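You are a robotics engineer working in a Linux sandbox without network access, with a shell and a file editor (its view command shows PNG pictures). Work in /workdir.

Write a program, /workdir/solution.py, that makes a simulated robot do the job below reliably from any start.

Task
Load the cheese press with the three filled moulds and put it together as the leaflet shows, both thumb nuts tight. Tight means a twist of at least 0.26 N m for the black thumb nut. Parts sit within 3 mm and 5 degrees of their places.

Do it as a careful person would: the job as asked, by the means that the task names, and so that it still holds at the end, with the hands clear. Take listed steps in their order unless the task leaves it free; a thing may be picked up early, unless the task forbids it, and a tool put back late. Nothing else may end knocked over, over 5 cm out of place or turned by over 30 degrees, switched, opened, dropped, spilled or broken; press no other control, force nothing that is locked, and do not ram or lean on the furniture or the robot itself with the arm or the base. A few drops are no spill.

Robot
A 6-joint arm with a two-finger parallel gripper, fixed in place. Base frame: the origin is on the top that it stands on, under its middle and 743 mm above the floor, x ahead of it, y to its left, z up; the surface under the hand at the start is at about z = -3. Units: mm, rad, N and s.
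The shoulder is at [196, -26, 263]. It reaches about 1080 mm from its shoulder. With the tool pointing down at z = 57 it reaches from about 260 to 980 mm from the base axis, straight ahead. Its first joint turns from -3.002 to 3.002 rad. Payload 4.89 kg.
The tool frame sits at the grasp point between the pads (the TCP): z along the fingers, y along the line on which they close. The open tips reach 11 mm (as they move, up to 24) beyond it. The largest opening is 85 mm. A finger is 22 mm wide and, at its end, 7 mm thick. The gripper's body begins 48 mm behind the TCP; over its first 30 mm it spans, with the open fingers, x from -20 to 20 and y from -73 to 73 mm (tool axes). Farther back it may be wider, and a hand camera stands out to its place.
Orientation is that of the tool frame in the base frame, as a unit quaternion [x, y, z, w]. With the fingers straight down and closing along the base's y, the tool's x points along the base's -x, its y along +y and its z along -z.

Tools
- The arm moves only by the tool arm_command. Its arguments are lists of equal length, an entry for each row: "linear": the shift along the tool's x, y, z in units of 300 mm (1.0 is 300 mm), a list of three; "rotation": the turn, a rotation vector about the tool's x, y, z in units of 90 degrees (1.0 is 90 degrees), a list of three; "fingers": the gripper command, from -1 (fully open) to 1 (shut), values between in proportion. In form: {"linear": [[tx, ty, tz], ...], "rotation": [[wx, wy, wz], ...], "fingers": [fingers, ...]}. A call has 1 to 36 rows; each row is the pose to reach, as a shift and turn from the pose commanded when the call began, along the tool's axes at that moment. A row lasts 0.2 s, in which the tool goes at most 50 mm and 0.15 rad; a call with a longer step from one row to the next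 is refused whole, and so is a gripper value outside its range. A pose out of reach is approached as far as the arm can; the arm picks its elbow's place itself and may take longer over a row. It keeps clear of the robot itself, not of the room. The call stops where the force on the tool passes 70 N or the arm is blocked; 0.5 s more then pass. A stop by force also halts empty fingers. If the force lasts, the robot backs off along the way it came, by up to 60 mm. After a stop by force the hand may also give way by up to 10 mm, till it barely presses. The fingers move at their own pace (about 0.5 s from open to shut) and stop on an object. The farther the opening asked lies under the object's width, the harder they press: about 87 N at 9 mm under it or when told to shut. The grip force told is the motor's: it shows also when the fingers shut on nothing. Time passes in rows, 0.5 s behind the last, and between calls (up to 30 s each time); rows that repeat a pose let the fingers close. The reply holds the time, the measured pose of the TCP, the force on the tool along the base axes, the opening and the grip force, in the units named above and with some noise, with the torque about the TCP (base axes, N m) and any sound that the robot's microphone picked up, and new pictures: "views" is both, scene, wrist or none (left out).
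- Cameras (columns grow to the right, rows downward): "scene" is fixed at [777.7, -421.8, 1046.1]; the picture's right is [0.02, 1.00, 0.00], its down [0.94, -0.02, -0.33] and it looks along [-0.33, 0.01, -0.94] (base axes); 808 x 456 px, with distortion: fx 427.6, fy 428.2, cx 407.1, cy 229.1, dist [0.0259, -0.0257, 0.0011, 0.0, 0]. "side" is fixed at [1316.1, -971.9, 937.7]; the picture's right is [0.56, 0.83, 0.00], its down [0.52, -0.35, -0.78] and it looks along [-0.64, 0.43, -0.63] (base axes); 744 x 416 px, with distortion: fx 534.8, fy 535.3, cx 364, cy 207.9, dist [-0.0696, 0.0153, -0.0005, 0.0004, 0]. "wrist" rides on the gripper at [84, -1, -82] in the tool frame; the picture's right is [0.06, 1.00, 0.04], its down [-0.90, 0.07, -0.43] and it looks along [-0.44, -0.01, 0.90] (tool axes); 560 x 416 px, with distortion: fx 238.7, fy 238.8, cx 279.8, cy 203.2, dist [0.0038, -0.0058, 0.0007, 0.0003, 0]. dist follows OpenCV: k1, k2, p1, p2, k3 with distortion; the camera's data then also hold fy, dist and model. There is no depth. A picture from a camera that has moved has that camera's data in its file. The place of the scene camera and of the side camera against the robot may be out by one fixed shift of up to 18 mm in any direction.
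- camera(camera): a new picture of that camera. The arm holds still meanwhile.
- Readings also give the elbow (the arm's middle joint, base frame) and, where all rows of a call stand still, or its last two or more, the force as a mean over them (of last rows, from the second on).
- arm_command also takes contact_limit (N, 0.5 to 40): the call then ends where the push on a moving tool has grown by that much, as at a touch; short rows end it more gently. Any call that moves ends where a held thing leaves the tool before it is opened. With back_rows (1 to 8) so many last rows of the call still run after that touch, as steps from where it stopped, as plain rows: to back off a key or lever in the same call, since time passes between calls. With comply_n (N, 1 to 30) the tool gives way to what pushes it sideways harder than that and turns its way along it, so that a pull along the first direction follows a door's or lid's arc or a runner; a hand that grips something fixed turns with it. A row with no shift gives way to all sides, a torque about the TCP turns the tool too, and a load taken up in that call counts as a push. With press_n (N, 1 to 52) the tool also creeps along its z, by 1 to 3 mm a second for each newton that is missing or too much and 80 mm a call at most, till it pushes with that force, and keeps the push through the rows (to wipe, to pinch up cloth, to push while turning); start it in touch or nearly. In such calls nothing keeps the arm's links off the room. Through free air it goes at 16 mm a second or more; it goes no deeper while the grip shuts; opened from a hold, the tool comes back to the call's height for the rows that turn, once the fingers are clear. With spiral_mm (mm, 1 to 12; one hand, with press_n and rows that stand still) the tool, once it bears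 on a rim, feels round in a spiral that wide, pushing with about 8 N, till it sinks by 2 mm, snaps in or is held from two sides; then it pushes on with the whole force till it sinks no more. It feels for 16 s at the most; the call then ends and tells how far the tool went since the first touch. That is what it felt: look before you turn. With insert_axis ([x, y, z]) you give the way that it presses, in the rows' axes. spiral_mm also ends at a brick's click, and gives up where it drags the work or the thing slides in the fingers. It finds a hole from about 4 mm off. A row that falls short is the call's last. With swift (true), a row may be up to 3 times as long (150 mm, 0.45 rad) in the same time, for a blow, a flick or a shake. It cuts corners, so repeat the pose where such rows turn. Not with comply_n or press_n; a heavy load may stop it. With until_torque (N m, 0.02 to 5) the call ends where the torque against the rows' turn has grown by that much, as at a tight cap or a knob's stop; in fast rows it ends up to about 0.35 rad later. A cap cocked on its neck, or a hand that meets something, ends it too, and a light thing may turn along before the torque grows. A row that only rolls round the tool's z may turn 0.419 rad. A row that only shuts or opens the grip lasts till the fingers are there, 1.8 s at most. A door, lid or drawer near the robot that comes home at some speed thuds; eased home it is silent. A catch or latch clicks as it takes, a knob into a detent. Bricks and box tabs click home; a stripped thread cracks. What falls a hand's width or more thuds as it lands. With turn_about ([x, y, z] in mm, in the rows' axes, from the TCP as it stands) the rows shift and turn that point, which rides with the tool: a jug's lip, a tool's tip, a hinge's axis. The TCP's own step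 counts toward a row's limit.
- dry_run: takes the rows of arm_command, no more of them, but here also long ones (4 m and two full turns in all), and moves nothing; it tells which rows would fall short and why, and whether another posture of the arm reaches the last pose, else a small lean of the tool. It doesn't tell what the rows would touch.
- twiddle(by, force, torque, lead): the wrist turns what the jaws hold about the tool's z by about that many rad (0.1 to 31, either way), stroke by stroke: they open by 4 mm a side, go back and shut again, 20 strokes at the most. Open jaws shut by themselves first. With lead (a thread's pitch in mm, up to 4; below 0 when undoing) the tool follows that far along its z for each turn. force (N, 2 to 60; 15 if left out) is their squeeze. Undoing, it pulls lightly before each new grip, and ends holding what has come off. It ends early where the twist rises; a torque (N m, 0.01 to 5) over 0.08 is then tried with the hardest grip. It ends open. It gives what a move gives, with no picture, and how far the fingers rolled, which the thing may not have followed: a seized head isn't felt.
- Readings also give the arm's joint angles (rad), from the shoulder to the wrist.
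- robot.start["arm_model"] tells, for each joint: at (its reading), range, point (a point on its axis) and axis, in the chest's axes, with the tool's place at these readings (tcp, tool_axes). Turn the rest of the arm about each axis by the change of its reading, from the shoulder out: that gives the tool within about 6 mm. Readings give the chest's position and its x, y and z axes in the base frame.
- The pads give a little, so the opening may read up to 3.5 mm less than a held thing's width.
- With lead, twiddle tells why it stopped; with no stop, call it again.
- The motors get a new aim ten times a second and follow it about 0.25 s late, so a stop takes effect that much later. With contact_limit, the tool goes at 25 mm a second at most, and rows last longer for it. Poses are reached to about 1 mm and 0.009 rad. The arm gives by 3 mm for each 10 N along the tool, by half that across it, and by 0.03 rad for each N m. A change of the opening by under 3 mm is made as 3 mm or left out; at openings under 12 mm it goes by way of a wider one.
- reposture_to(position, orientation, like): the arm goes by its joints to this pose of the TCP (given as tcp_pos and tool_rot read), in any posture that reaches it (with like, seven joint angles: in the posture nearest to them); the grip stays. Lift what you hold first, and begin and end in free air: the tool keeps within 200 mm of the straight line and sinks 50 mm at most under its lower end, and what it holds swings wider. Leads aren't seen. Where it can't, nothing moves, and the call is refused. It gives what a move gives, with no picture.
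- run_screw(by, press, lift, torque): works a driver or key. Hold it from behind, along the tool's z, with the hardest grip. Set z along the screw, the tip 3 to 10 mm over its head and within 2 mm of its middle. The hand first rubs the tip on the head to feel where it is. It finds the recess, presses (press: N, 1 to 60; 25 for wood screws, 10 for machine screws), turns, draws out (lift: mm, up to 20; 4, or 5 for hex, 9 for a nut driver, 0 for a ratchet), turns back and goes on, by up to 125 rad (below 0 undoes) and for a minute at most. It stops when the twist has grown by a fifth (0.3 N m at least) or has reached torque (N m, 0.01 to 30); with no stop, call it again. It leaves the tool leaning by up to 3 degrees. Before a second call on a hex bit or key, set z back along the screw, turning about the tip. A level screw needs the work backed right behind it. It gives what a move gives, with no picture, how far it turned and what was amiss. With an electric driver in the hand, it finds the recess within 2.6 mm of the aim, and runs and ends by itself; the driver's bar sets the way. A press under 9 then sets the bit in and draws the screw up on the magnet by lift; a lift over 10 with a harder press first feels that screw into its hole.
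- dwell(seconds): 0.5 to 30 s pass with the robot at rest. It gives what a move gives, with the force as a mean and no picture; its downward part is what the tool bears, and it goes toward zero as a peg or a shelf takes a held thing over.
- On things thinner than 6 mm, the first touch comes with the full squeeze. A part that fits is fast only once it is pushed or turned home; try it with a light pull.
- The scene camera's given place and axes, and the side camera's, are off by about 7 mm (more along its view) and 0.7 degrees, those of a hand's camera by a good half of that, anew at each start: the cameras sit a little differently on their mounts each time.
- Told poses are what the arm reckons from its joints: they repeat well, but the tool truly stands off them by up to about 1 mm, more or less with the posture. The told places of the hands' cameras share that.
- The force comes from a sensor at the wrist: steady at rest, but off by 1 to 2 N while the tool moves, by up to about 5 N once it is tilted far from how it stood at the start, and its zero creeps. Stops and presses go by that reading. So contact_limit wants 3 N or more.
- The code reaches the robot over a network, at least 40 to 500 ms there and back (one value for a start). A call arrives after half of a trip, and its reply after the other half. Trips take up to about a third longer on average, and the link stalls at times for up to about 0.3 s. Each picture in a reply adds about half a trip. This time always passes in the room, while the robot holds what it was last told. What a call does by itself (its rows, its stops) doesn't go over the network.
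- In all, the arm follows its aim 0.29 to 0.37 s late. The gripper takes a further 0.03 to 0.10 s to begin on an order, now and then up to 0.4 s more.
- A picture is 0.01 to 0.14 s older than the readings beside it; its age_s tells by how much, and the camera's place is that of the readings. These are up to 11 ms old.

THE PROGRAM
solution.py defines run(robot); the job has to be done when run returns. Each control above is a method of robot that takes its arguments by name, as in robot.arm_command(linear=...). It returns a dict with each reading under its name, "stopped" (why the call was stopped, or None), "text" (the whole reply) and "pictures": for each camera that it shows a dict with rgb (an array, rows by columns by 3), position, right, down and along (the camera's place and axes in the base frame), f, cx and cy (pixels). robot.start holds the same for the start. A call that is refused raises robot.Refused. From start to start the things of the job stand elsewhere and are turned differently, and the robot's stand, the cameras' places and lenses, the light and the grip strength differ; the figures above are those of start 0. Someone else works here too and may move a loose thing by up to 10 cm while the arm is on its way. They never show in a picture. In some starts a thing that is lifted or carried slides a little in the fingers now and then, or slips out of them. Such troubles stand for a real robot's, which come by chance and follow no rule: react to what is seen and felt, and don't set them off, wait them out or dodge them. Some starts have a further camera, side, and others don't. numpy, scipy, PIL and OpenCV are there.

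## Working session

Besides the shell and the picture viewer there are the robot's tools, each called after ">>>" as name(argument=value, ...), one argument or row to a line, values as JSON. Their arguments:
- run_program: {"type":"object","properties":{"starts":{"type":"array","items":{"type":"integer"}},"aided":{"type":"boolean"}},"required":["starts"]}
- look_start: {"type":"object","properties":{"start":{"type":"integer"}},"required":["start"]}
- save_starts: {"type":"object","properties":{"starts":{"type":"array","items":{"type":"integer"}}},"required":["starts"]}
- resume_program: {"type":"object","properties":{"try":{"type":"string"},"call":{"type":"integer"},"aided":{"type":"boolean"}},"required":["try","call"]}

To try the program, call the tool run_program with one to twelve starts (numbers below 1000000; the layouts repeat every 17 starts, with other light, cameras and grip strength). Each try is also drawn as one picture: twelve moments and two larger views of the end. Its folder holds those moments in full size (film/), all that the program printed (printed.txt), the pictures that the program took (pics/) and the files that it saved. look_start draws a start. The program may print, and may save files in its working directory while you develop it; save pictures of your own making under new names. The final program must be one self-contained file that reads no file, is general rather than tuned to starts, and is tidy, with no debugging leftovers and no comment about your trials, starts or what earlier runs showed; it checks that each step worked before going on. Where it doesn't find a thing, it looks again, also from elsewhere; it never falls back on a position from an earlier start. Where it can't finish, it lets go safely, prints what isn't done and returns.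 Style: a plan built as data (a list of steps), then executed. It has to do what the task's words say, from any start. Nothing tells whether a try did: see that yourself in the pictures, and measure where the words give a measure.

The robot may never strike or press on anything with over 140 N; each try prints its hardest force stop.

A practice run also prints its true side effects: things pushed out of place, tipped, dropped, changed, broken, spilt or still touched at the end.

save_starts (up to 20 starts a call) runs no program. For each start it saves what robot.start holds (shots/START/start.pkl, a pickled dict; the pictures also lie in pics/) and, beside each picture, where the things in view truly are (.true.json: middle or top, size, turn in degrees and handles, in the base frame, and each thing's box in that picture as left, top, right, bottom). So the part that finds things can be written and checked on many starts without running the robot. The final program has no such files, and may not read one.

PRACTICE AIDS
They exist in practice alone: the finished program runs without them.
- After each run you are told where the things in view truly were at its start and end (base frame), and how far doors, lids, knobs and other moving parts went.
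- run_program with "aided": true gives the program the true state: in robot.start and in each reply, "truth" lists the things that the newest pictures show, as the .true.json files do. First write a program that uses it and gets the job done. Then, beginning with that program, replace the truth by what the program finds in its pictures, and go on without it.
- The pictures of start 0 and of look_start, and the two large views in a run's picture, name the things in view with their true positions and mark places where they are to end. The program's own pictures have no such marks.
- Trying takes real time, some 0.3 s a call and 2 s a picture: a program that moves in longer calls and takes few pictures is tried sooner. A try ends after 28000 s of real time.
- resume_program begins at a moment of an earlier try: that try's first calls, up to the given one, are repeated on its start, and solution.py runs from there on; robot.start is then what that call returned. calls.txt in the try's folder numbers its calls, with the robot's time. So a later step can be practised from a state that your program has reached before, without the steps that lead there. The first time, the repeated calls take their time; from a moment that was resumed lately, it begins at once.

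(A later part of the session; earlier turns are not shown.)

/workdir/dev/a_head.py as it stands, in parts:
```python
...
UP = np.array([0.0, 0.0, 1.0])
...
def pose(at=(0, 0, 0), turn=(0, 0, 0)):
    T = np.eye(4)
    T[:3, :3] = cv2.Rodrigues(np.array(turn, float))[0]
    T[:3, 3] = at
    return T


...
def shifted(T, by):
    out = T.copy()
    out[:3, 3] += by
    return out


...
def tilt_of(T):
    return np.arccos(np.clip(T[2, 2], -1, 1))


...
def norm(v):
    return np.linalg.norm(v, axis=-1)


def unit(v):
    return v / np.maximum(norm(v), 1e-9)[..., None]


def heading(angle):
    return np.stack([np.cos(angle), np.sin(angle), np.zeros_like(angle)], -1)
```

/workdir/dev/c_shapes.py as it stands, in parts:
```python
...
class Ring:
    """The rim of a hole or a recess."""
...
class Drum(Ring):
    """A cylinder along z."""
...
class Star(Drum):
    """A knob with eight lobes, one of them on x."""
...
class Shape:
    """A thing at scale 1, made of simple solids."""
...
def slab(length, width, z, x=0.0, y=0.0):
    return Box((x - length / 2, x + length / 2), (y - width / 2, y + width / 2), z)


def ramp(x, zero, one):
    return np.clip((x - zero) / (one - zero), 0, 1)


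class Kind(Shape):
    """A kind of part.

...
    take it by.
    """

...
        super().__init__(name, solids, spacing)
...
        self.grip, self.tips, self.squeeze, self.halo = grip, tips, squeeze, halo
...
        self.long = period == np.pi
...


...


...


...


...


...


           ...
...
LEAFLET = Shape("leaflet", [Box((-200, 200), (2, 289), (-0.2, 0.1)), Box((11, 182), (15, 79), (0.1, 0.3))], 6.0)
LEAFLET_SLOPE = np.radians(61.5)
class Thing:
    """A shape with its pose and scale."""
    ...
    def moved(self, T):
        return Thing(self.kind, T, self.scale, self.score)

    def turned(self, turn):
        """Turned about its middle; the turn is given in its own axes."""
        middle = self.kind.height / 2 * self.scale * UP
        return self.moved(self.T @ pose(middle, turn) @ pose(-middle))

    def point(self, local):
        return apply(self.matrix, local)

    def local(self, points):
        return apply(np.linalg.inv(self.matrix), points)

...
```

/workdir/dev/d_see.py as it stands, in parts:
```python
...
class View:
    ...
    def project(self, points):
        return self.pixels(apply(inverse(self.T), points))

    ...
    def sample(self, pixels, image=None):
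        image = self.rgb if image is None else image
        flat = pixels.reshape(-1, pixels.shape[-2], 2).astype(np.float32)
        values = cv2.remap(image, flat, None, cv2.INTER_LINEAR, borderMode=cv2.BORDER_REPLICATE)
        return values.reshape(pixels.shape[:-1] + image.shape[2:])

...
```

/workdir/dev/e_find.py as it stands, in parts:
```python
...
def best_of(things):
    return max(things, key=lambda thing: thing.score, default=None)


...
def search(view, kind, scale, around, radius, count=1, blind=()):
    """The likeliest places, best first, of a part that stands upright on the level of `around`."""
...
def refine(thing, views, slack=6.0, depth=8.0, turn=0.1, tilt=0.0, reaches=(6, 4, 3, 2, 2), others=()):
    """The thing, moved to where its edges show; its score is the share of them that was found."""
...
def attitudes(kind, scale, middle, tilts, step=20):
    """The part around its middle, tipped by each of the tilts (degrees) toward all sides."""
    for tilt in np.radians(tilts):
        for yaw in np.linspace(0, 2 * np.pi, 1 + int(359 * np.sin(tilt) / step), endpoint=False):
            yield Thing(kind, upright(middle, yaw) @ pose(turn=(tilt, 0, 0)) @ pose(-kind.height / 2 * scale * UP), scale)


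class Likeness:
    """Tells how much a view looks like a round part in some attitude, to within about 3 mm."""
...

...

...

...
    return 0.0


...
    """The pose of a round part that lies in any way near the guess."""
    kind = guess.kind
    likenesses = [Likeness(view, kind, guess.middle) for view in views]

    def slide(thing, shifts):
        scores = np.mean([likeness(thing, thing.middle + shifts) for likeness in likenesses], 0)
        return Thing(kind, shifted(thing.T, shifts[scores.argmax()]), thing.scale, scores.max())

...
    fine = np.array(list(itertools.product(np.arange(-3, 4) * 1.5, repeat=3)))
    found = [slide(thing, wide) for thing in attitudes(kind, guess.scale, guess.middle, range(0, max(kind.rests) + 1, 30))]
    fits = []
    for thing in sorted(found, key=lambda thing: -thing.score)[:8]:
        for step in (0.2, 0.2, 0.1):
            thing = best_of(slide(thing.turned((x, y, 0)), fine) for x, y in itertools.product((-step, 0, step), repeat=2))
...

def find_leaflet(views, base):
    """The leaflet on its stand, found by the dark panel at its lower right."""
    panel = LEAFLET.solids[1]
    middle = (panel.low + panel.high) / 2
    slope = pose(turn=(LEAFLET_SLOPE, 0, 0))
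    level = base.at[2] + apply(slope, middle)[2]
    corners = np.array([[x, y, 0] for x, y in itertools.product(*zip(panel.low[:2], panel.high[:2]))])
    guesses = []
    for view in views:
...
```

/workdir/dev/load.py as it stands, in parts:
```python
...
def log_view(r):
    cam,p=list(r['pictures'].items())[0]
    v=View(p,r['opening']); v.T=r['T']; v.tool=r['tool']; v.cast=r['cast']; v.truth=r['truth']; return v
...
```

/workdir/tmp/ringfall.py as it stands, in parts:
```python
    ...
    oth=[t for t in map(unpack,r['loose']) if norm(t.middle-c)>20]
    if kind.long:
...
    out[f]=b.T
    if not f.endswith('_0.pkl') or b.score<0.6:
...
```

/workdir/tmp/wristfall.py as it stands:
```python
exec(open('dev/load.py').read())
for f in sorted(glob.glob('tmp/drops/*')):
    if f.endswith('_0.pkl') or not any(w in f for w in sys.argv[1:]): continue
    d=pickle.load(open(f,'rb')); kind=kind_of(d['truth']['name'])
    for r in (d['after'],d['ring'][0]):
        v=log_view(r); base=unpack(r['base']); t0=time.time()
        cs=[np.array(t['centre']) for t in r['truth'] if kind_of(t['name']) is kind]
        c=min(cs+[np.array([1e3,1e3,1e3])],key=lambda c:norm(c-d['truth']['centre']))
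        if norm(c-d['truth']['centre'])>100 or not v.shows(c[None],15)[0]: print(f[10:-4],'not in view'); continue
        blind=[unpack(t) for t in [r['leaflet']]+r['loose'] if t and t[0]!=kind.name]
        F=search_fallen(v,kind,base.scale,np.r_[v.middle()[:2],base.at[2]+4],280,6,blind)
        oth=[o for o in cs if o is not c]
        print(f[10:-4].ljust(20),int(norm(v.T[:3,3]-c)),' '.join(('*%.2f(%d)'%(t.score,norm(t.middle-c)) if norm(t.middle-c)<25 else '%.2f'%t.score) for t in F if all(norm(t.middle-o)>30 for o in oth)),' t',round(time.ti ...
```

```bash
cd /workdir && python3 - <<'E'
p='dev/c_shapes.py'; s=open(p).read()
a=s.index("class Kind(Shape):"); b=s.index("LEAFLET = Shape(")
s=s[:a]+'''class Kind(Shape):
    """A kind of part.

    colour, side_colour: how well tones (red, blue, light) suit its top and its other faces; period: the
    turn after which it looks the same (0: round); grip: its width between the pads; tips: the height on
    it that the finger tips go down to; squeeze: how far under its width the fingers are sent; halo: the
    radius at which its colour has to be gone. For a part that has fallen, rests: the tilts (degrees) at
    which it can lie; rights: the tilt from which it still drops upright; holds: widths and heights to
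    take it by.
    """

    def __init__(self, name, solids, spacing, colour, side_colour=None, period=0.0, grip=0.0, tips=0.0, squeeze=0.0,
                 halo=0.0, rests=(0,), rights=0, holds=()):
        super().__init__(name, solids, spacing)
        self.colour, self.side_colour, self.period = colour, side_colour or colour, period
        self.grip, self.tips, self.squeeze, self.halo = grip, tips, squeeze, halo
        self.rests, self.rights, self.holds = rests, rights, holds
        self.long = period == np.pi
        self.face = solids[0].high[2] if self.long else self.height


def green(red, blue, light):
    return ramp(np.maximum(red, blue), -0.02, -0.1) * ramp(light, 20, 35)


def white(red, blue, light):
    return ramp(np.hypot(red, blue), 0.22, 0.12) * ramp(light, 70, 120)


def pale(red, blue, light):
    return ramp(np.hypot(red, blue), 0.45, 0.3) * ramp(light, 45, 75)


def cream(red, blue, light):
    return ramp(blue, -0.04, -0.12) * ramp(abs(red - 0.06), 0.2, 0.11)


def bluish(red, blue, light):
    return ramp(blue - red, 0.15, 0.32) * ramp(blue, 0.03, 0.1)


def brown(red, blue, light):
    return ramp(red, 0.1, 0.28) * ramp(blue, -0.03, -0.12)


def reddish(red, blue, light):
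    return np.maximum(ramp((red + 0.8 * blue) * np.sqrt(light), 2.6, 4.4) * ramp(red, 0.2, 0.35), ramp(red, 0.45, 0.65))


def grey(red, blue, light):
    return ramp(np.hypot(red, blue), 0.3, 0.16) * ramp(light, 20, 40)


def black(red, blue, light):
    return ramp(np.hypot(red, blue), 0.4, 0.22) * 1.2 * np.log(270 / (light + 10))


PLATE, POST_X, POST_TOP, PITCH = 10.0, 122.0, 164.0, 68.0
SIGNS = (-1, 1)
BASE = Kind("press base",
            [slab(290, 110, (0, PLATE))]
            + [slab(22, 5, (PLATE, 15.3), 75.6 * a, 33.7 * b) for a in SIGNS for b in SIGNS]
            + [slab(5, 39.5, (PLATE, 15.3), 105.8 * a) for a in SIGNS]
            + [Drum(3.75, (16, POST_TOP), POST_X * a) for a in SIGNS], 3.5, green, period=np.pi)
BLOCK = Kind("drip block", [slab(204.3, 60.3, (0, 18))] + [Ring(25.55, 18, PITCH * k) for k in (-1, 0, 1)], 3.0, white,
             period=np.pi, grip=60, tips=4, squeeze=7)
MOULD = Kind("mould", [Drum(25, (0, 60)), Ring(22, 60)], 2.5, cream, pale,
             grip=50, tips=30, squeeze=4, rests=(0, 90, 180), rights=15, holds=[(50, 34)])
FOLLOWER = Kind("follower", [Drum(21, (0, 10)), Drum(10.9, (10, 38))], 2.0, bluish,
                grip=22, tips=24, squeeze=6, rests=(0, 110, 180), rights=25, holds=[(22, 27), (42, 5)])
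WOOD = Kind("wooden bar", [slab(274, 29.8, (0, 16))] + [Ring(4.75, 16, POST_X * a) for a in SIGNS], 3.0, brown,
            period=np.pi, grip=30, tips=2, squeeze=10)
SPRING = Kind("spring", [Drum(9.4, (0, 32)), Ring(4.6, 32)], 1.6, reddish,
              grip=19, tips=15, squeeze=5, halo=22, rests=(0, 90), rights=2, holds=[(19, 18)])
STEEL = Kind("steel bar", [slab(274, 22.1, (0, 6))] + [Ring(4.9, 6, POST_X * a) for a in SIGNS], 3.0, grey,
             period=np.pi, grip=22, tips=-3, squeeze=10)
NUT = Kind("thumb nut", [Drum(8, (0, 13.5)), Ring(4.2, 0), Star(18.8, 17.25, (13.5, 24.5))], 1.6, black, period=np.pi / 4,
           grip=35, tips=13, squeeze=5, halo=27, rests=(0, 53, 90, 180), rights=7, holds=[(35, 19), (16, 3)])
'''+s[b:]
open(p,'w').write(s)
p='dev/e_find.py'; s=open(p).read()
a=s.index("def shows_mouth"); b=s.index("def find_leaflet")
s=s[:a]+'''def right_way_round(thing, view):
    """From -1 to 1: whether a mould's drain holes, or a nut's thread, show at the end where they belong."""
    eye = thing.local(view.T[:3, 3])

    def shade(points):
        return np.log(view.sample(view.project(thing.point(points)))[..., 2] + 8)

    if thing.kind is MOULD:
        wall = 25 * heading(np.arctan2(eye[1], eye[0]) + np.linspace(-0.7, 0.7, 30)) + np.arange(12)[:, None, None] * UP
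        foot, mouth = (np.abs(np.diff(shade(wall + z * UP), 2)).mean() + 1e-4 for z in (7, 42))
        return np.clip(np.log(foot / mouth), -1, 1)
    if thing.kind is NUT:
        rim, hole = (np.median(shade(radius * heading(np.arange(24) * np.pi / 12))) for radius in (6, 2.5))
        return ramp(-unit(eye)[2], 0.35, 0.6) * np.clip(4 * (rim - hole) - 1, -1, 1)
    return 0.0


def measure_round(guess, views, others=()):
    """The pose of a round part that lies in any way near the guess."""
    kind = guess.kind
    likenesses = [Likeness(view, kind, guess.middle) for view in views]

    def slide(thing, shifts):
        scores = np.mean([likeness(thing, thing.middle + shifts) for likeness in likenesses], 0)
        return Thing(kind, shifted(thing.T, shifts[scores.argmax()]), thing.scale, scores.max())

    wide = np.array(list(itertools.product(range(-27, 28, 3), range(-27, 28, 3), range(-20, 25, 4))))
    fine = np.array(list(itertools.product(np.arange(-3, 4) * 1.5, repeat=3)))
    found = [slide(thing, wide) for thing in attitudes(kind, guess.scale, guess.middle, range(0, max(kind.rests) + 1, 30))]
    fits = []
    for thing in sorted(found, key=lambda thing: -thing.score)[:8]:
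        for step in (0.2, 0.2, 0.1):
            thing = best_of(slide(thing.turned((x, y, 0)), fine) for x, y in itertools.product((-step, 0, step), repeat=2))
        fits.append(best_of(refine(thing.turned((0, 0, spin)), views, 3, 3, 0.2, 0.2, (reach, 4, 3, 3, 2, 2), others)
                            for spin in np.unique(kind.period * np.arange(3) / 3) for reach in (3, 7)))
    if kind in (MOULD, NUT):
        widest, best = max(kind.solids, key=lambda solid: solid.radius), best_of(fits)
        reverse = best.moved(best.T @ pose(sum(widest.z) * best.scale * UP, (np.pi, 0, 0)))
        fits.append(refine(reverse, views, 3, 3, 0.2, 0.2, (3, 2, 2), others))
    for fit in fits:
        fit.score = (fit.score + slide(fit, fine).score) / 2 + 0.15 * np.mean([right_way_round(fit, view) for view in views])
    return best_of(fits)


def measure_long(guess, views, others=()):
    """The pose of a long part that may lie aslant near the guess."""
    rolls = (0, -0.5, 0.5) if guess.kind is WOOD else (0,)
    starts = [guess.moved(shifted(guess.T, rise * UP)).turned((0, pitch, 0)).turned((roll, 0, 0))
              for rise in (0, -10, 10) for pitch in (0, -0.1, 0.1) for roll in rolls]
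    best = best_of(refine(start, views, 8, 8, 0.1, 0.12, (12, 9, 6, 4, 3, 2), others) for start in starts)
    return best_of(refine(best.moved(best.T @ pose((slide, 0, 0))).turned((roll, 0, 0)), views, 6, 3, 0.05, 0.12, others=others)
                   for slide in (0, -8, 8) for roll in (0, -0.2, 0.2))


'''+s[b:]
open(p,'w').write(s)
s=open('tmp/ringfall.py').read()
a=s.index("    F=measure_fallen"); b=s.index("    out[f]")
s=s[:a]+'''    if kind.long:
        g=min(search(log_view(d['scene']),kind,base.scale,np.r_[c[:2],base.at[2]+12],100,2),key=lambda t:norm(t.middle-c),default=None)
        if not g: print(f,'none'); continue
        print('   guess',round(g.score,2),(g.middle-c).round(),end=' ')
    b=(measure_long if kind.long else measure_round)(g,V,oth)
    print(f[10:-4].ljust(20),'tilt',round(np.degrees(tilt_of(b.T))),'d',(b.middle-c).round(1),round(b.score,2),round(time.time()-t0,1))
'''+s[b:]
open('tmp/ringfall.py','w').write(s)
E
(python3 tmp/ringfall.py tmp/o.png wooden steel block > tmp/1.txt)& python3 tmp/wristfall.py mould nut; wait; cat tmp/1.txt
```

```text
10_128_mould_90      256 0.68 0.61 0.59 0.53 0.48 0.46  t 1.2
10_128_mould_90      198 *0.72(6) 0.60 0.48 0.46 0.45 0.39  t 1.4
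10_34_mould_90       262 *0.77(5) 0.48 0.47 0.46 0.46  t 1.2
10_34_mould_90       192 *0.80(5) 0.49 0.48 0.47 0.45 0.45  t 1.4
10_89_nut_53         295 *0.63(5) 0.36 0.23 0.21 0.20  t 1.9
10_89_nut_53         196 *0.54(6) 0.17 0.15  t 2.7
12_47_nut_180        337 *0.86(4) 0.18 0.16 0.12  t 1.8
12_47_nut_180        188 *0.83(4) 0.16 0.14 0.13  t 3.2
12_99_nut_53         294 *0.63(6) 0.21 0.19 0.18 0.18  t 2.0
12_99_nut_53         191 *0.82(8) 0.21 0.15 0.15 0.14  t 3.2
13_138_mould_90      353 *0.63(6) 0.57 0.50 0.49 0.48  t 1.2
13_138_mould_90      238 *0.76(4) 0.54 0.51 0.51 0.49  t 1.0
13_47_nut_47         278 0.48 0.23 0.18 0.17 0.17 0.16  t 1.7
13_47_nut_47         189 0.33 0.31 0.29 0.24 0.23  t 2.7
13_99_nut_180        291 *0.83(5) 0.44 0.33 0.30 0.25 0.24  t 1.8
13_99_nut_180        191 *0.76(8) 0.30 0.20 0.20 0.19 0.15  t 2.4
2_129_mould_90       302 *0.67(1) 0.58 0.50 0.50 0.43  t 1.6
2_129_mould_90       324 0.67 *0.60(2) 0.49 0.48  t 1.3
2_34_mould_76        226 *0.79(2) 0.64 0.52 0.50 0.49 0.48  t 1.3
2_34_mould_76        188 *0.78(5) 0.46 0.45 0.40 0.38 0.36  t 1.5
2_47_nut_155         252 *0.77(6) 0.22 0.15 0.13 0.13  t 2.1
2_47_nut_155         191 *0.77(2) 0.22 0.20 0.19 0.18  t 2.5
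2_99_nut_180         243 *0.82(6) 0.20 0.18 0.16 0.16  t 1.9
2_99_nut_180         191 *0.82(4) 0.32 0.28 0.26 0.22  t 2.7
5_47_nut_180         303 *0.74(6) 0.28 0.23 0.20 0.18 0.18  t 1.9
5_47_nut_180         189 *0.80(12) 0.21 0.21 0.18 0.17 0.17  t 2.9
6_36_mould_10        242 *0.61(12) 0.47 0.44 0.44 0.42  t 0.9
6_36_mould_10        185 *0.77(11) 0.51 0.45 0.44 0.44  t 1.2
6_84_mould_90 not in view
6_84_mould_90        188 *0.77(4) 0.60 0.43 0.43 0.41 0.39  t 0.9
7_134_mould_90 not in view
7_134_mould_90       188 *0.84(5) 0.50 0.46 0.44  t 1.3
7_34_mould_90        241 *0.65(1) 0.53 0.50 0.47  t 1.1
7_34_mould_90        186 *0.81(1) 0.43 0.42 0.41  t 1.4
7_82_mould_90        246 *0.81(4) 0.55 0.46 0.44  t 1.2
7_82_mould_90        190 *0.87(4) 0.44 0.42 0.41  t 1.3
7_95_nut_180         300 *0.55(5) 0.25 0.23 0.22 0.21 0.21  t 1.8
7_95_nut_180         184 *0.56(8) 0.27 0.24 0.21 0.18 0.15  t 2.8
9_34_mould_180       279 0.62 0.60 *0.51(7) 0.50  t 1.0
9_34_mould_180       193 *0.84(6) 0.47 0.42 0.42 0.41  t 1.8
9_47_nut_90          257 *0.49(10) 0.16 0.14 0.14 0.13  t 1.9
9_47_nut_90          192 *0.61(17) 0.18 0.17 0.16 0.14  t 3.2
9_86_mould_90        284 *0.85(6) 0.53 0.50 0.47  t 1.0
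9_86_mould_90        192 *0.79(9) 0.48 0.45 0.45 0.45  t 1.6
   guess 0.52 [ 0.  2. -4.] 10_154_wooden_0      tilt 1 d [-0.3  0.1  1.4] 0.79 6.9
   guess 0.51 [ 0.  2. -3.] 10_167_steel_0       tilt 3 d [ 0.2 -0.1  1.3] 0.81 3.1
   guess 0.86 [ 0. -4.  7.] 10_21_block_11       tilt 11 d [-0.2 -0.2  0.6] 0.88 4.8
   guess 0.42 [ 2.  2. -7.] 12_160_wooden_36     tilt 38 d [ 0.5 -0.3  1.2] 0.65 6.6
   guess 0.62 [ 2.  0. -6.] 12_173_steel_0       tilt 0 d [0.3 0.3 0.6] 0.83 3.5
   guess 0.84 [0. 0. 4.] 12_21_block_0        tilt 0 d [0.5 0.4 0.3] 0.87 4.4
   guess 0.53 [ 4.  4. -7.] 13_164_wooden_0      tilt 1 d [-0.6 -0.2  0.8] 0.8 6.6
   guess 0.65 [  2.   6. -14.] 13_177_steel_6       tilt 7 d [-0.7  0.4  0.5] 0.82 3.7
   guess 0.9 [4. 0. 4.] 13_21_block_0        tilt 0 d [-0.8  0.3  0.3] 0.89 4.3
   guess 0.52 [  2.   2. -10.] 2_155_wooden_6       tilt 6 d [-0.4  0.8  0.6] 0.66 6.3
   guess 0.71 [2. 0. 4.] 2_183_steel_0        tilt 5 d [-0.5  0.5  0.3] 0.74 2.9
   guess 0.89 [2. 0. 8.] 2_21_block_8         tilt 8 d [-0.4  0.7  0.2] 0.88 4.3
   guess 0.6 [ 2.  4. -6.] 5_162_wooden_0       tilt 1 d [-0.1  0.8  1.7] 0.76 5.8
   guess 0.71 [ 2.  4. -6.] 5_175_steel_180      tilt 1 d [0.1 0.2 1.7] 0.83 3.1
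   guess 0.89 [4. 4. 4.] 5_21_block_0         tilt 0 d [0.3 0.6 0.9] 0.88 4.0
   guess 0.49 [ -2.   4. -13.] 6_158_wooden_0       tilt 1 d [-0.6  0.2  0.3] 0.73 5.6
   guess 0.38 [ 0.  2. -5.] 6_173_steel_0        tilt 5 d [-1.  -0.3  1. ] 0.62 3.3
   guess 0.86 [2. 0. 5.] 6_21_block_0         tilt 0 d [ 0.1 -0.6  0.7] 0.87 4.5
   guess 0.84 [ 2.  2. 12.] 7_21_block_0         tilt 0 d [-0.2 -0.   0.4] 0.89 4.3
   guess 0.63 [ 0.  0. -6.] 9_164_wooden_180     tilt 2 d [ 0.5 -0.   0.3] 0.7 5.7
   guess 0.51 [ 2.  0. -6.] 9_177_steel_0        tilt 3 d [ 0.4 -0.3  0.3] 0.7 3.1
   guess 0.87 [ 2. -2.  4.] 9_21_block_0         tilt 1 d [-0.1  0.2  0.3] 0.85 4.2
```

```bash
cd /workdir && cat build.sh && wc -l dev/*.py && cat dev/a_head.py dev/b_arm.py
```

```text
#!/bin/bash
cd /workdir; cat dev/[a-z]_*.py > solution.py; [ "$1" = final ] || cat dev/debug.py >> solution.py; python3 -m py_compile solution.py
   82 dev/a_head.py
  163 dev/b_arm.py
  253 dev/c_shapes.py
  167 dev/d_see.py
   73 dev/debug.py
   28 dev/e1.py
   39 dev/e2.py
  245 dev/e_find.py
   16 dev/exp1.py
   26 dev/exp2.py
   18 dev/exp_head.py
  298 dev/f_cell.py
  444 dev/g_job.py
   33 dev/load.py
   33 dev/mini.py
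 1918 total
"""Loads the cheese press and puts it together in the order of its leaflet.

Lengths are in mm. A pose is a 4 x 4 matrix. A part's own frame has its origin in the middle of its
underside and x along its length. All parts share one scale, which is measured on the press base.
"""
import itertools
from collections import namedtuple

import cv2
import numpy as np
from scipy import ndimage
from scipy.spatial.transform import Rotation

UP = np.array([0.0, 0.0, 1.0])


class Trouble(Exception):
    """A step did not work out."""


# ---------------------------------------------------------------------------------------- poses

def pose(at=(0, 0, 0), turn=(0, 0, 0)):
    T = np.eye(4)
    T[:3, :3] = cv2.Rodrigues(np.array(turn, float))[0]
    T[:3, 3] = at
    return T


def upright(at, yaw=0.0):
    return pose(at, (0, 0, yaw))


def hand(at, yaw, lean=0.0):
    """A tool pose with the fingers down and the camera toward yaw; a lean below 0 raises the camera."""
    return upright(at, yaw) @ pose(turn=(0, lean, 0)) @ np.diag([1.0, -1.0, -1.0, 1.0])


def inverse(T):
    out = np.eye(4)
    out[:3, :3] = T[:3, :3].T
    out[:3, 3] = -T[:3, 3] @ T[:3, :3]
    return out


def apply(T, points):
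    return np.asarray(points, float) @ T[:3, :3].T + T[:3, 3]


def shifted(T, by):
    out = T.copy()
    out[:3, 3] += by
    return out


def turn_of(T):
    return Rotation.from_matrix(T[:3, :3]).as_rotvec()


def yaw_of(T):
    return np.arctan2(T[1, 0], T[0, 0])


def tilt_of(T):
    return np.arccos(np.clip(T[2, 2], -1, 1))


def wrap(angle, period=2 * np.pi):
    return (angle + period / 2) % period - period / 2


def norm(v):
    return np.linalg.norm(v, axis=-1)


def unit(v):
    return v / np.maximum(norm(v), 1e-9)[..., None]


def heading(angle):
    return np.stack([np.cos(angle), np.sin(angle), np.zeros_like(angle)], -1)


# ------------------------------------------------------------------------------------------ arm

class Linkage:
    """The arm's links and limits in its elbow-up posture, taken from the robot's own model."""

    def __init__(self, start):
        model = start["arm_model"]
        chest = np.array(start["chest position"], float)
        point, axis = np.array(model["point"]) + chest, np.array(model["axis"])
        side = unit(axis[1])
        self.origin = point[0]
        self.upper = norm(np.cross(point[3] - point[1], side))
        self.fore = norm(np.cross(point[4] - point[3], side))
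        self.upper_side, self.fore_side, self.wrist_side = (point[[1, 3, 6]] - point[0]) @ side
        self.wrist = norm(np.cross(point[6] - point[5], axis[6]))
        self.tool = (np.array(model["tcp"]) + chest - point[5]) @ axis[6]
        self.roll_limit = model["range"][6][1] - 0.08

    def solve(self, T, spare=8.0):
        """The last joint's angle and the links as (end, end, radius), or None out of reach."""
        z = T[:3, 2]
        head = T[:3, 3] - self.tool * z
        out = head - self.origin
        if norm(out[:2]) < self.wrist_side + 100:
            return None
        pan = np.arctan2(out[1], out[0]) - np.arcsin(self.wrist_side / norm(out[:2]))
        ahead, side = heading(pan), heading(pan + np.pi / 2)
        if abs(side @ z) > 0.85:
            return None
        back = unit(np.cross(side, z))
        neck = head + self.wrist * back
        x, y = (neck - self.origin) @ ahead, neck[2] - self.origin[2]
        span = np.hypot(x, y)
        if not 150 < span < self.upper + self.fore - spare:
            return None
        lift = np.arctan2(y, x) + np.arccos((self.upper ** 2 + span ** 2 - self.fore ** 2) / (2 * self.upper * span))
        elbow = self.origin + self.upper * (np.cos(lift) * ahead + np.sin(lift) * UP)
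        wrist = neck - (self.wrist_side - self.fore_side) * side
        links = [(self.origin + self.upper_side * side, elbow + self.upper_side * side, 62),
                 (elbow + self.upper_side * side, elbow + self.fore_side * side, 66),
                 (elbow + self.fore_side * side, wrist, 48), (wrist - 20 * side, neck, 50),
                 (neck + 20 * back, head, 50), (head - 20 * z, T[:3, 3] - 135 * z, 42)]
        return np.arctan2(np.cross(back, T[:3, 0]) @ z, back @ T[:3, 0]), links

    def reaches(self, T, spare=8.0):
        state = self.solve(T, spare)
        return state is not None and abs(state[0]) < self.roll_limit

    def line(self, A, B, step):
        """Poses from A to B, turning the way that the last joint allows; None if there is no such way."""
        swing = np.cross(A[:3, 2], B[:3, 2])
        swing = unit(swing) * np.arctan2(norm(swing), A[:3, 2] @ B[:3, 2])
        roll = turn_of(inverse(pose(turn=swing) @ A) @ B)[2]
        first, last = self.solve(A, 0), self.solve(B, 2)
        if last is None or abs(last[0]) > self.roll_limit + 0.05:
            return None
        if first is not None:
            roll += 2 * np.pi * np.round((last[0] - first[0] - roll) / (2 * np.pi))
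        way = B[:3, 3] - A[:3, 3]
        count = int(np.ceil(max(norm(way) / step, (norm(swing) + abs(roll)) / 0.14, 1)))
        poses = []
        for share in np.arange(1, count + 1) / count:
            T = pose(turn=share * swing) @ A @ pose(turn=(0, 0, share * roll))
            T[:3, 3] = A[:3, 3] + share * way
            poses.append(T)
        return poses


def line_distance(points, a, b):
    share = np.clip((points - a) @ (b - a) / ((b - a) @ (b - a)), 0, 1)
    return norm(points - a - share[:, None] * (b - a))


class Arm:
    """Moves the tool and keeps the latest readings.

    T is the measured pose. Rows count from the commanded pose, which no reading tells: aim is its estimate.
    """

    def __init__(self, robot):
        self.robot = robot
        self.linkage = Linkage(robot.start)
        self.fingers = -1.0
        self.note(robot.start)

    def note(self, reply, aim=None):
        self.reply = reply
        self.T = pose(reply["tcp_pos"], Rotation.from_quat(reply["tool_rot"]).as_rotvec())
        self.force = np.array(reply.get("mean force", reply["wrist_force"]), float)
        self.moment = np.array(reply["moment"], float)
        self.opening, self.roll = reply["opening"], reply["joint angles"][6]
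        noise = np.repeat([0.35 + 0.15 * norm(self.force), 0.003 + 0.02 * norm(self.moment)], 3)
        slopes = np.eye(6)
        slopes[:3, 3:] = np.cross(np.eye(3), self.T[:3, 3]).T
        slopes /= noise[:, None]
        if aim is None or norm((self.T - aim)[:3, 3]) > 4 + 0.4 * norm(self.force):
            self.aim, self.certainty = self.T, slopes.T @ slopes
        elif norm((aim - self.aim)[:3, 3]) > 10:
            self.certainty = 0.85 * self.certainty + slopes.T @ slopes
            miss = np.r_[(self.T - aim)[:3, 3], turn_of(self.T @ inverse(aim))] / noise
            self.aim = pose(*np.linalg.solve(self.certainty, slopes.T @ miss).reshape(2, 3)) @ aim
        else:
            self.aim = aim

    def follow(self, poses, opening=None, **options):
        """Runs through the poses, a row each. False if it was stopped or fell short."""
        if opening is not None:
            self.fingers = float(np.clip(1 - opening / 42.5, -1, 1))
        for first in range(0, len(poses), 36):
            rows = [inverse(poses[first - 1] if first else self.aim) @ T for T in poses[first:first + 36]]
            turns = []
            for row in rows:
                turn = turn_of(row)
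                other = turn - 2 * np.pi * unit(turn)
                turns.append(other if turns and norm(other - turns[-1]) < norm(turn - turns[-1]) else turn)
            reply = self.robot.arm_command(linear=[(row[:3, 3] / 300).tolist() for row in rows],
                                           rotation=[(turn / (np.pi / 2)).tolist() for turn in turns],
                                           fingers=[self.fingers] * len(rows), **options)
            goal = self.aim @ pose(rows[-1][:3, 3], turns[-1])
            pressed = "press_n" in options
            self.note(reply, None if reply["stopped"] or pressed else goal)
            if reply["stopped"] or (norm((goal - self.T)[:3, 3]) > 15 and not pressed):
                return False
        return True

    def move(self, *goals, step=40.0, **options):
        poses = [self.aim]
        for goal in goals:
            leg = self.linkage.line(poses[-1], goal, step)
            if leg is None:
                raise Trouble("a pose is out of reach")
            poses += leg
        return self.follow(poses[1:] + poses[-1:], **options)

    def shift(self, by, step=40.0, **options):
        count = int(np.ceil(max(norm(np.asarray(by, float)) / step, 1)))
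        return self.follow([shifted(self.aim, np.multiply(by, k / count)) for k in range(1, count + 1)], **options)

    def twist(self, angle, step=0.4, **options):
        count = int(np.ceil(max(abs(angle) / step, 1)))
        return self.follow([self.aim @ upright((0, 0, 0), angle * k / count) for k in range(1, count + 1)], **options)

    def rest(self, rows=2, **options):
        return self.follow([self.aim] * rows, **options)

    def grips(self, width):
        """Whether the fingers press on something of that width."""
        return -4.5 < self.opening - width < 3.5 and self.reply["gripper_force"] > 5

    def hides(self, eye, points, T=None):
        """Which points the arm covers, seen from the eye."""
        T = self.T if T is None else T
        state = self.linkage.solve(T, -5)
        links = (state[1] if state else []) + [(T[:3, 3], apply(T, (0, 0, -130)), 65),
                                               (self.linkage.origin * (1, 1, 0), self.linkage.origin, 130)]
        rays = unit(points - eye)
        hidden = np.zeros(len(points), bool)
        for a, b, radius in links:
            for ball in np.linspace(a, b, 2 + int(norm(b - a) / 40)) - eye:
                hidden |= rays @ ball > np.sqrt(max(ball @ ball - (radius + 12) ** 2, 0))
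        return hidden
```

```bash
cd /workdir && cat dev/c_shapes.py
```

```text
# --------------------------------------------------------------------------------------- shapes

class Box:
    def __init__(self, x, y, z):
        self.low, self.high = np.sort(np.array([x, y, z], float), axis=1).T

    def edges(self, spacing):
        for k in range(3):
            count = max(2, int((self.high[k] - self.low[k]) / spacing))
            share = (np.arange(count) + 1) / (count + 1)
            i, j = (k + 1) % 3, (k + 2) % 3
            for a, b in itertools.product((self.low, self.high), repeat=2):
                points = np.empty((count, 3))
                points[:, i], points[:, j] = a[i], b[j]
                points[:, k] = self.low[k] + share * (self.high[k] - self.low[k])
                yield points, np.tile(np.eye(3)[k], (count, 1))

    def outline(self, eye, spacing):
        return ()

    def hides(self, eye, points):
        way = points - eye + 1e-9
        a, b = (self.low + 0.05 - eye) / way, (self.high - 0.05 - eye) / way
        enter, leave = np.minimum(a, b).max(-1), np.maximum(a, b).min(-1)
        return (enter < leave) & (enter < 1) & (leave > 0)

    def distance(self, points):
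        out = np.maximum(self.low - points, points - self.high)
        return norm(np.maximum(out, 0)) + np.minimum(out.max(-1), 0)

    def skin(self, spacing):
        axes = [np.linspace(a, b, 2 + int((b - a) / spacing)) for a, b in zip(self.low, self.high)]
        points = np.stack(np.meshgrid(*axes), -1).reshape(-1, 3)
        return points[self.distance(points) > -1e-6]


class Ring:
    """The rim of a hole or a recess."""

    def __init__(self, radius, z, x=0.0):
        self.radius, self.z, self.middle = radius, np.atleast_1d(z), np.array([x, 0.0, 0.0])

    def edges(self, spacing):
        count = max(20, int(2 * np.pi * self.radius / spacing))
        angle = np.arange(count) * 2 * np.pi / count
        for z in self.z:
            yield self.middle + z * UP + self.radius * heading(angle), heading(angle + np.pi / 2)

    def outline(self, eye, spacing):
        return ()

    def hides(self, eye, points):
        return np.zeros(len(points), bool)

    def skin(self, spacing):
        return np.zeros((0, 3))


class Drum(Ring):
    """A cylinder along z."""

    def widest(self, angle):
        return angle

    def outline(self, eye, spacing):
        x, y = (eye - self.middle)[:2]
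        if np.hypot(x, y) > 1.1 * self.radius:
            z = np.linspace(*self.z, 4 + int(np.ptp(self.z) / spacing))[1:-1]
            for sign in (-1, 1):
                angle = self.widest(np.arctan2(y, x) + sign * np.arccos(self.radius / np.hypot(x, y)))
                yield self.middle + self.radius * heading(angle) + z[:, None] * UP, np.tile(UP, (len(z), 1))

    def hides(self, eye, points, inset=0.05):
        start, way = eye - self.middle, points - eye + 1e-9
        a, b = (way[:, :2] ** 2).sum(1), way[:, :2] @ start[:2]
        root = np.sqrt(np.maximum(b * b - a * (start[:2] @ start[:2] - (self.radius - inset) ** 2), 0))
        low, high = (self.z[0] + 0.05 - eye[2]) / way[:, 2], (self.z[1] - 0.05 - eye[2]) / way[:, 2]
        enter = np.maximum((-b - root) / a, np.minimum(low, high))
        leave = np.minimum((-b + root) / a, np.maximum(low, high))
        return (enter < leave) & (enter < 1) & (leave > 0)

    def skin(self, spacing):
        count = 4 * int(np.ceil(1.6 * self.radius / spacing + 0.5))
        ring = self.middle + self.radius * heading(np.arange(count) * 2 * np.pi / count)
        return np.vstack([ring + z * UP for z in np.linspace(*self.z, 2 + int(np.ptp(self.z) / spacing))])


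class Star(Drum):
    """A knob with eight lobes, one of them on x."""

    def __init__(self, radius, flats, z):
        super().__init__(radius, z)
        self.depth = radius - flats

    def edges(self, spacing):
        angle = (np.arange(64) + 0.5) * np.pi / 32
        rim = (self.radius - self.depth * np.abs(np.sin(4 * angle)))[:, None] * heading(angle)
        for z in self.z:
            yield rim + z * UP, unit(np.roll(rim, -1, 0) - np.roll(rim, 1, 0))

    def widest(self, angle):
        return angle - wrap(angle, np.pi / 4)

    def hides(self, eye, points):
        return super().hides(eye, points, self.depth + 0.05)


class Shape:
    """A thing at scale 1, made of simple solids."""

    def __init__(self, name, solids, spacing):
        self.name, self.solids, self.spacing = name, solids, spacing
        self.lines = [line for solid in solids for line in solid.edges(spacing)]
        self.skin = np.vstack([solid.skin(2 * spacing) for solid in solids])
        self.bounds = Box(*zip(self.skin.min(0), self.skin.max(0)))
        self.length, self.width, self.height = self.bounds.high - self.bounds.low

    def hides(self, eye, points):
        return np.any([solid.hides(eye, points) for solid in self.solids], 0)

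    def edges(self, eye):
        """Points, directions and line numbers of the edges that can be seen from the eye."""
        lines = self.lines + [line for solid in self.solids for line in solid.outline(eye, self.spacing)]
        points, along = (np.vstack(column) for column in zip(*lines))
        number = np.repeat(np.arange(len(lines)), [len(line[0]) for line in lines])
        seen = ~self.hides(eye, points)
        return points[seen], along[seen], number[seen]

    def contour(self, eye):
        """Points on the shape's contour as seen from the eye, and the outward direction at each."""
        points, along, _ = self.edges(eye)
        out = np.cross(along, unit(points - eye))
        left, right = (self.hides(eye, 2 * (points + 2.2 * sign * unit(out)) - eye) for sign in SIGNS)
        return points[left != right], np.where(left[:, None], out, -out)[left != right]


def slab(length, width, z, x=0.0, y=0.0):
    return Box((x - length / 2, x + length / 2), (y - width / 2, y + width / 2), z)


def ramp(x, zero, one):
    return np.clip((x - zero) / (one - zero), 0, 1)


class Kind(Shape):
    """A kind of part.

    colour, side_colour: how well tones (red, blue, light) suit its top and its other faces; period: the
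    turn after which it looks the same (0: round); grip: its width between the pads; tips: the height on
    it that the finger tips go down to; squeeze: how far under its width the fingers are sent; halo: the
    radius at which its colour has to be gone. For a part that has fallen, rests: the tilts (degrees) at
    which it can lie; rights: the tilt from which it still drops upright; holds: widths and heights to
    take it by.
    """

    def __init__(self, name, solids, spacing, colour, side_colour=None, period=0.0, grip=0.0, tips=0.0, squeeze=0.0,
                 halo=0.0, rests=(0,), rights=0, holds=()):
        super().__init__(name, solids, spacing)
        self.colour, self.side_colour, self.period = colour, side_colour or colour, period
        self.grip, self.tips, self.squeeze, self.halo = grip, tips, squeeze, halo
        self.rests, self.rights, self.holds = rests, rights, holds
        self.long = period == np.pi
        self.face = solids[0].high[2] if self.long else self.height


def green(red, blue, light):
    return ramp(np.maximum(red, blue), -0.02, -0.1) * ramp(light, 20, 35)


def white(red, blue, light):
    return ramp(np.hypot(red, blue), 0.22, 0.12) * ramp(light, 70, 120)


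def pale(red, blue, light):
    return ramp(np.hypot(red, blue), 0.45, 0.3) * ramp(light, 45, 75)


def cream(red, blue, light):
    return ramp(blue, -0.04, -0.12) * ramp(abs(red - 0.06), 0.2, 0.11)


def bluish(red, blue, light):
    return ramp(blue - red, 0.15, 0.32) * ramp(blue, 0.03, 0.1)


def brown(red, blue, light):
    return ramp(red, 0.1, 0.28) * ramp(blue, -0.03, -0.12)


def reddish(red, blue, light):
    return np.maximum(ramp((red + 0.8 * blue) * np.sqrt(light), 2.6, 4.4) * ramp(red, 0.2, 0.35), ramp(red, 0.45, 0.65))


def grey(red, blue, light):
    return ramp(np.hypot(red, blue), 0.3, 0.16) * ramp(light, 20, 40)


def black(red, blue, light):
    return ramp(np.hypot(red, blue), 0.4, 0.22) * 1.2 * np.log(270 / (light + 10))


PLATE, POST_X, POST_TOP, PITCH = 10.0, 122.0, 164.0, 68.0
SIGNS = (-1, 1)
BASE = Kind("press base",
            [slab(290, 110, (0, PLATE))]
            + [slab(22, 5, (PLATE, 15.3), 75.6 * a, 33.7 * b) for a in SIGNS for b in SIGNS]
            + [slab(5, 39.5, (PLATE, 15.3), 105.8 * a) for a in SIGNS]
            + [Drum(3.75, (16, POST_TOP), POST_X * a) for a in SIGNS], 3.5, green, period=np.pi)
BLOCK = Kind("drip block", [slab(204.3, 60.3, (0, 18))] + [Ring(25.55, 18, PITCH * k) for k in (-1, 0, 1)], 3.0, white,
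             period=np.pi, grip=60, tips=4, squeeze=7)
MOULD = Kind("mould", [Drum(25, (0, 60)), Ring(22, 60)], 2.5, cream, pale,
             grip=50, tips=30, squeeze=4, rests=(0, 90, 180), rights=15, holds=[(50, 34)])
FOLLOWER = Kind("follower", [Drum(21, (0, 10)), Drum(10.9, (10, 38))], 2.0, bluish,
                grip=22, tips=24, squeeze=6, rests=(0, 110, 180), rights=25, holds=[(22, 27), (42, 5)])
WOOD = Kind("wooden bar", [slab(274, 29.8, (0, 16))] + [Ring(4.75, 16, POST_X * a) for a in SIGNS], 3.0, brown,
            period=np.pi, grip=30, tips=2, squeeze=10)
SPRING = Kind("spring", [Drum(9.4, (0, 32)), Ring(4.6, 32)], 1.6, reddish,
              grip=19, tips=15, squeeze=5, halo=22, rests=(0, 90), rights=2, holds=[(19, 18)])
STEEL = Kind("steel bar", [slab(274, 22.1, (0, 6))] + [Ring(4.9, 6, POST_X * a) for a in SIGNS], 3.0, grey,
             period=np.pi, grip=22, tips=-3, squeeze=10)
NUT = Kind("thumb nut", [Drum(8, (0, 13.5)), Ring(4.2, 0), Star(18.8, 17.25, (13.5, 24.5))], 1.6, black, period=np.pi / 4,
           grip=35, tips=13, squeeze=5, halo=27, rests=(0, 53, 90, 180), rights=7, holds=[(35, 19), (16, 3)])
LEAFLET = Shape("leaflet", [Box((-200, 200), (2, 289), (-0.2, 0.1)), Box((11, 182), (15, 79), (0.1, 0.3))], 6.0)
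LEAFLET_SLOPE = np.radians(61.5)


class Thing:
    """A shape with its pose and scale."""

    def __init__(self, kind, T, scale, score=0.0):
        self.kind, self.T, self.scale, self.score = kind, T, scale, score
        self.at = T[:3, 3]
        self.matrix = T @ np.diag([scale, scale, scale, 1.0])
        self.middle = self.point(kind.height / 2 * UP)

    def moved(self, T):
        return Thing(self.kind, T, self.scale, self.score)

    def turned(self, turn):
        """Turned about its middle; the turn is given in its own axes."""
        middle = self.kind.height / 2 * self.scale * UP
        return self.moved(self.T @ pose(middle, turn) @ pose(-middle))

    def point(self, local):
        return apply(self.matrix, local)

    def local(self, points):
        return apply(np.linalg.inv(self.matrix), points)

    def hides(self, eye, points):
        return self.kind.hides(self.local(eye), self.local(points))
```

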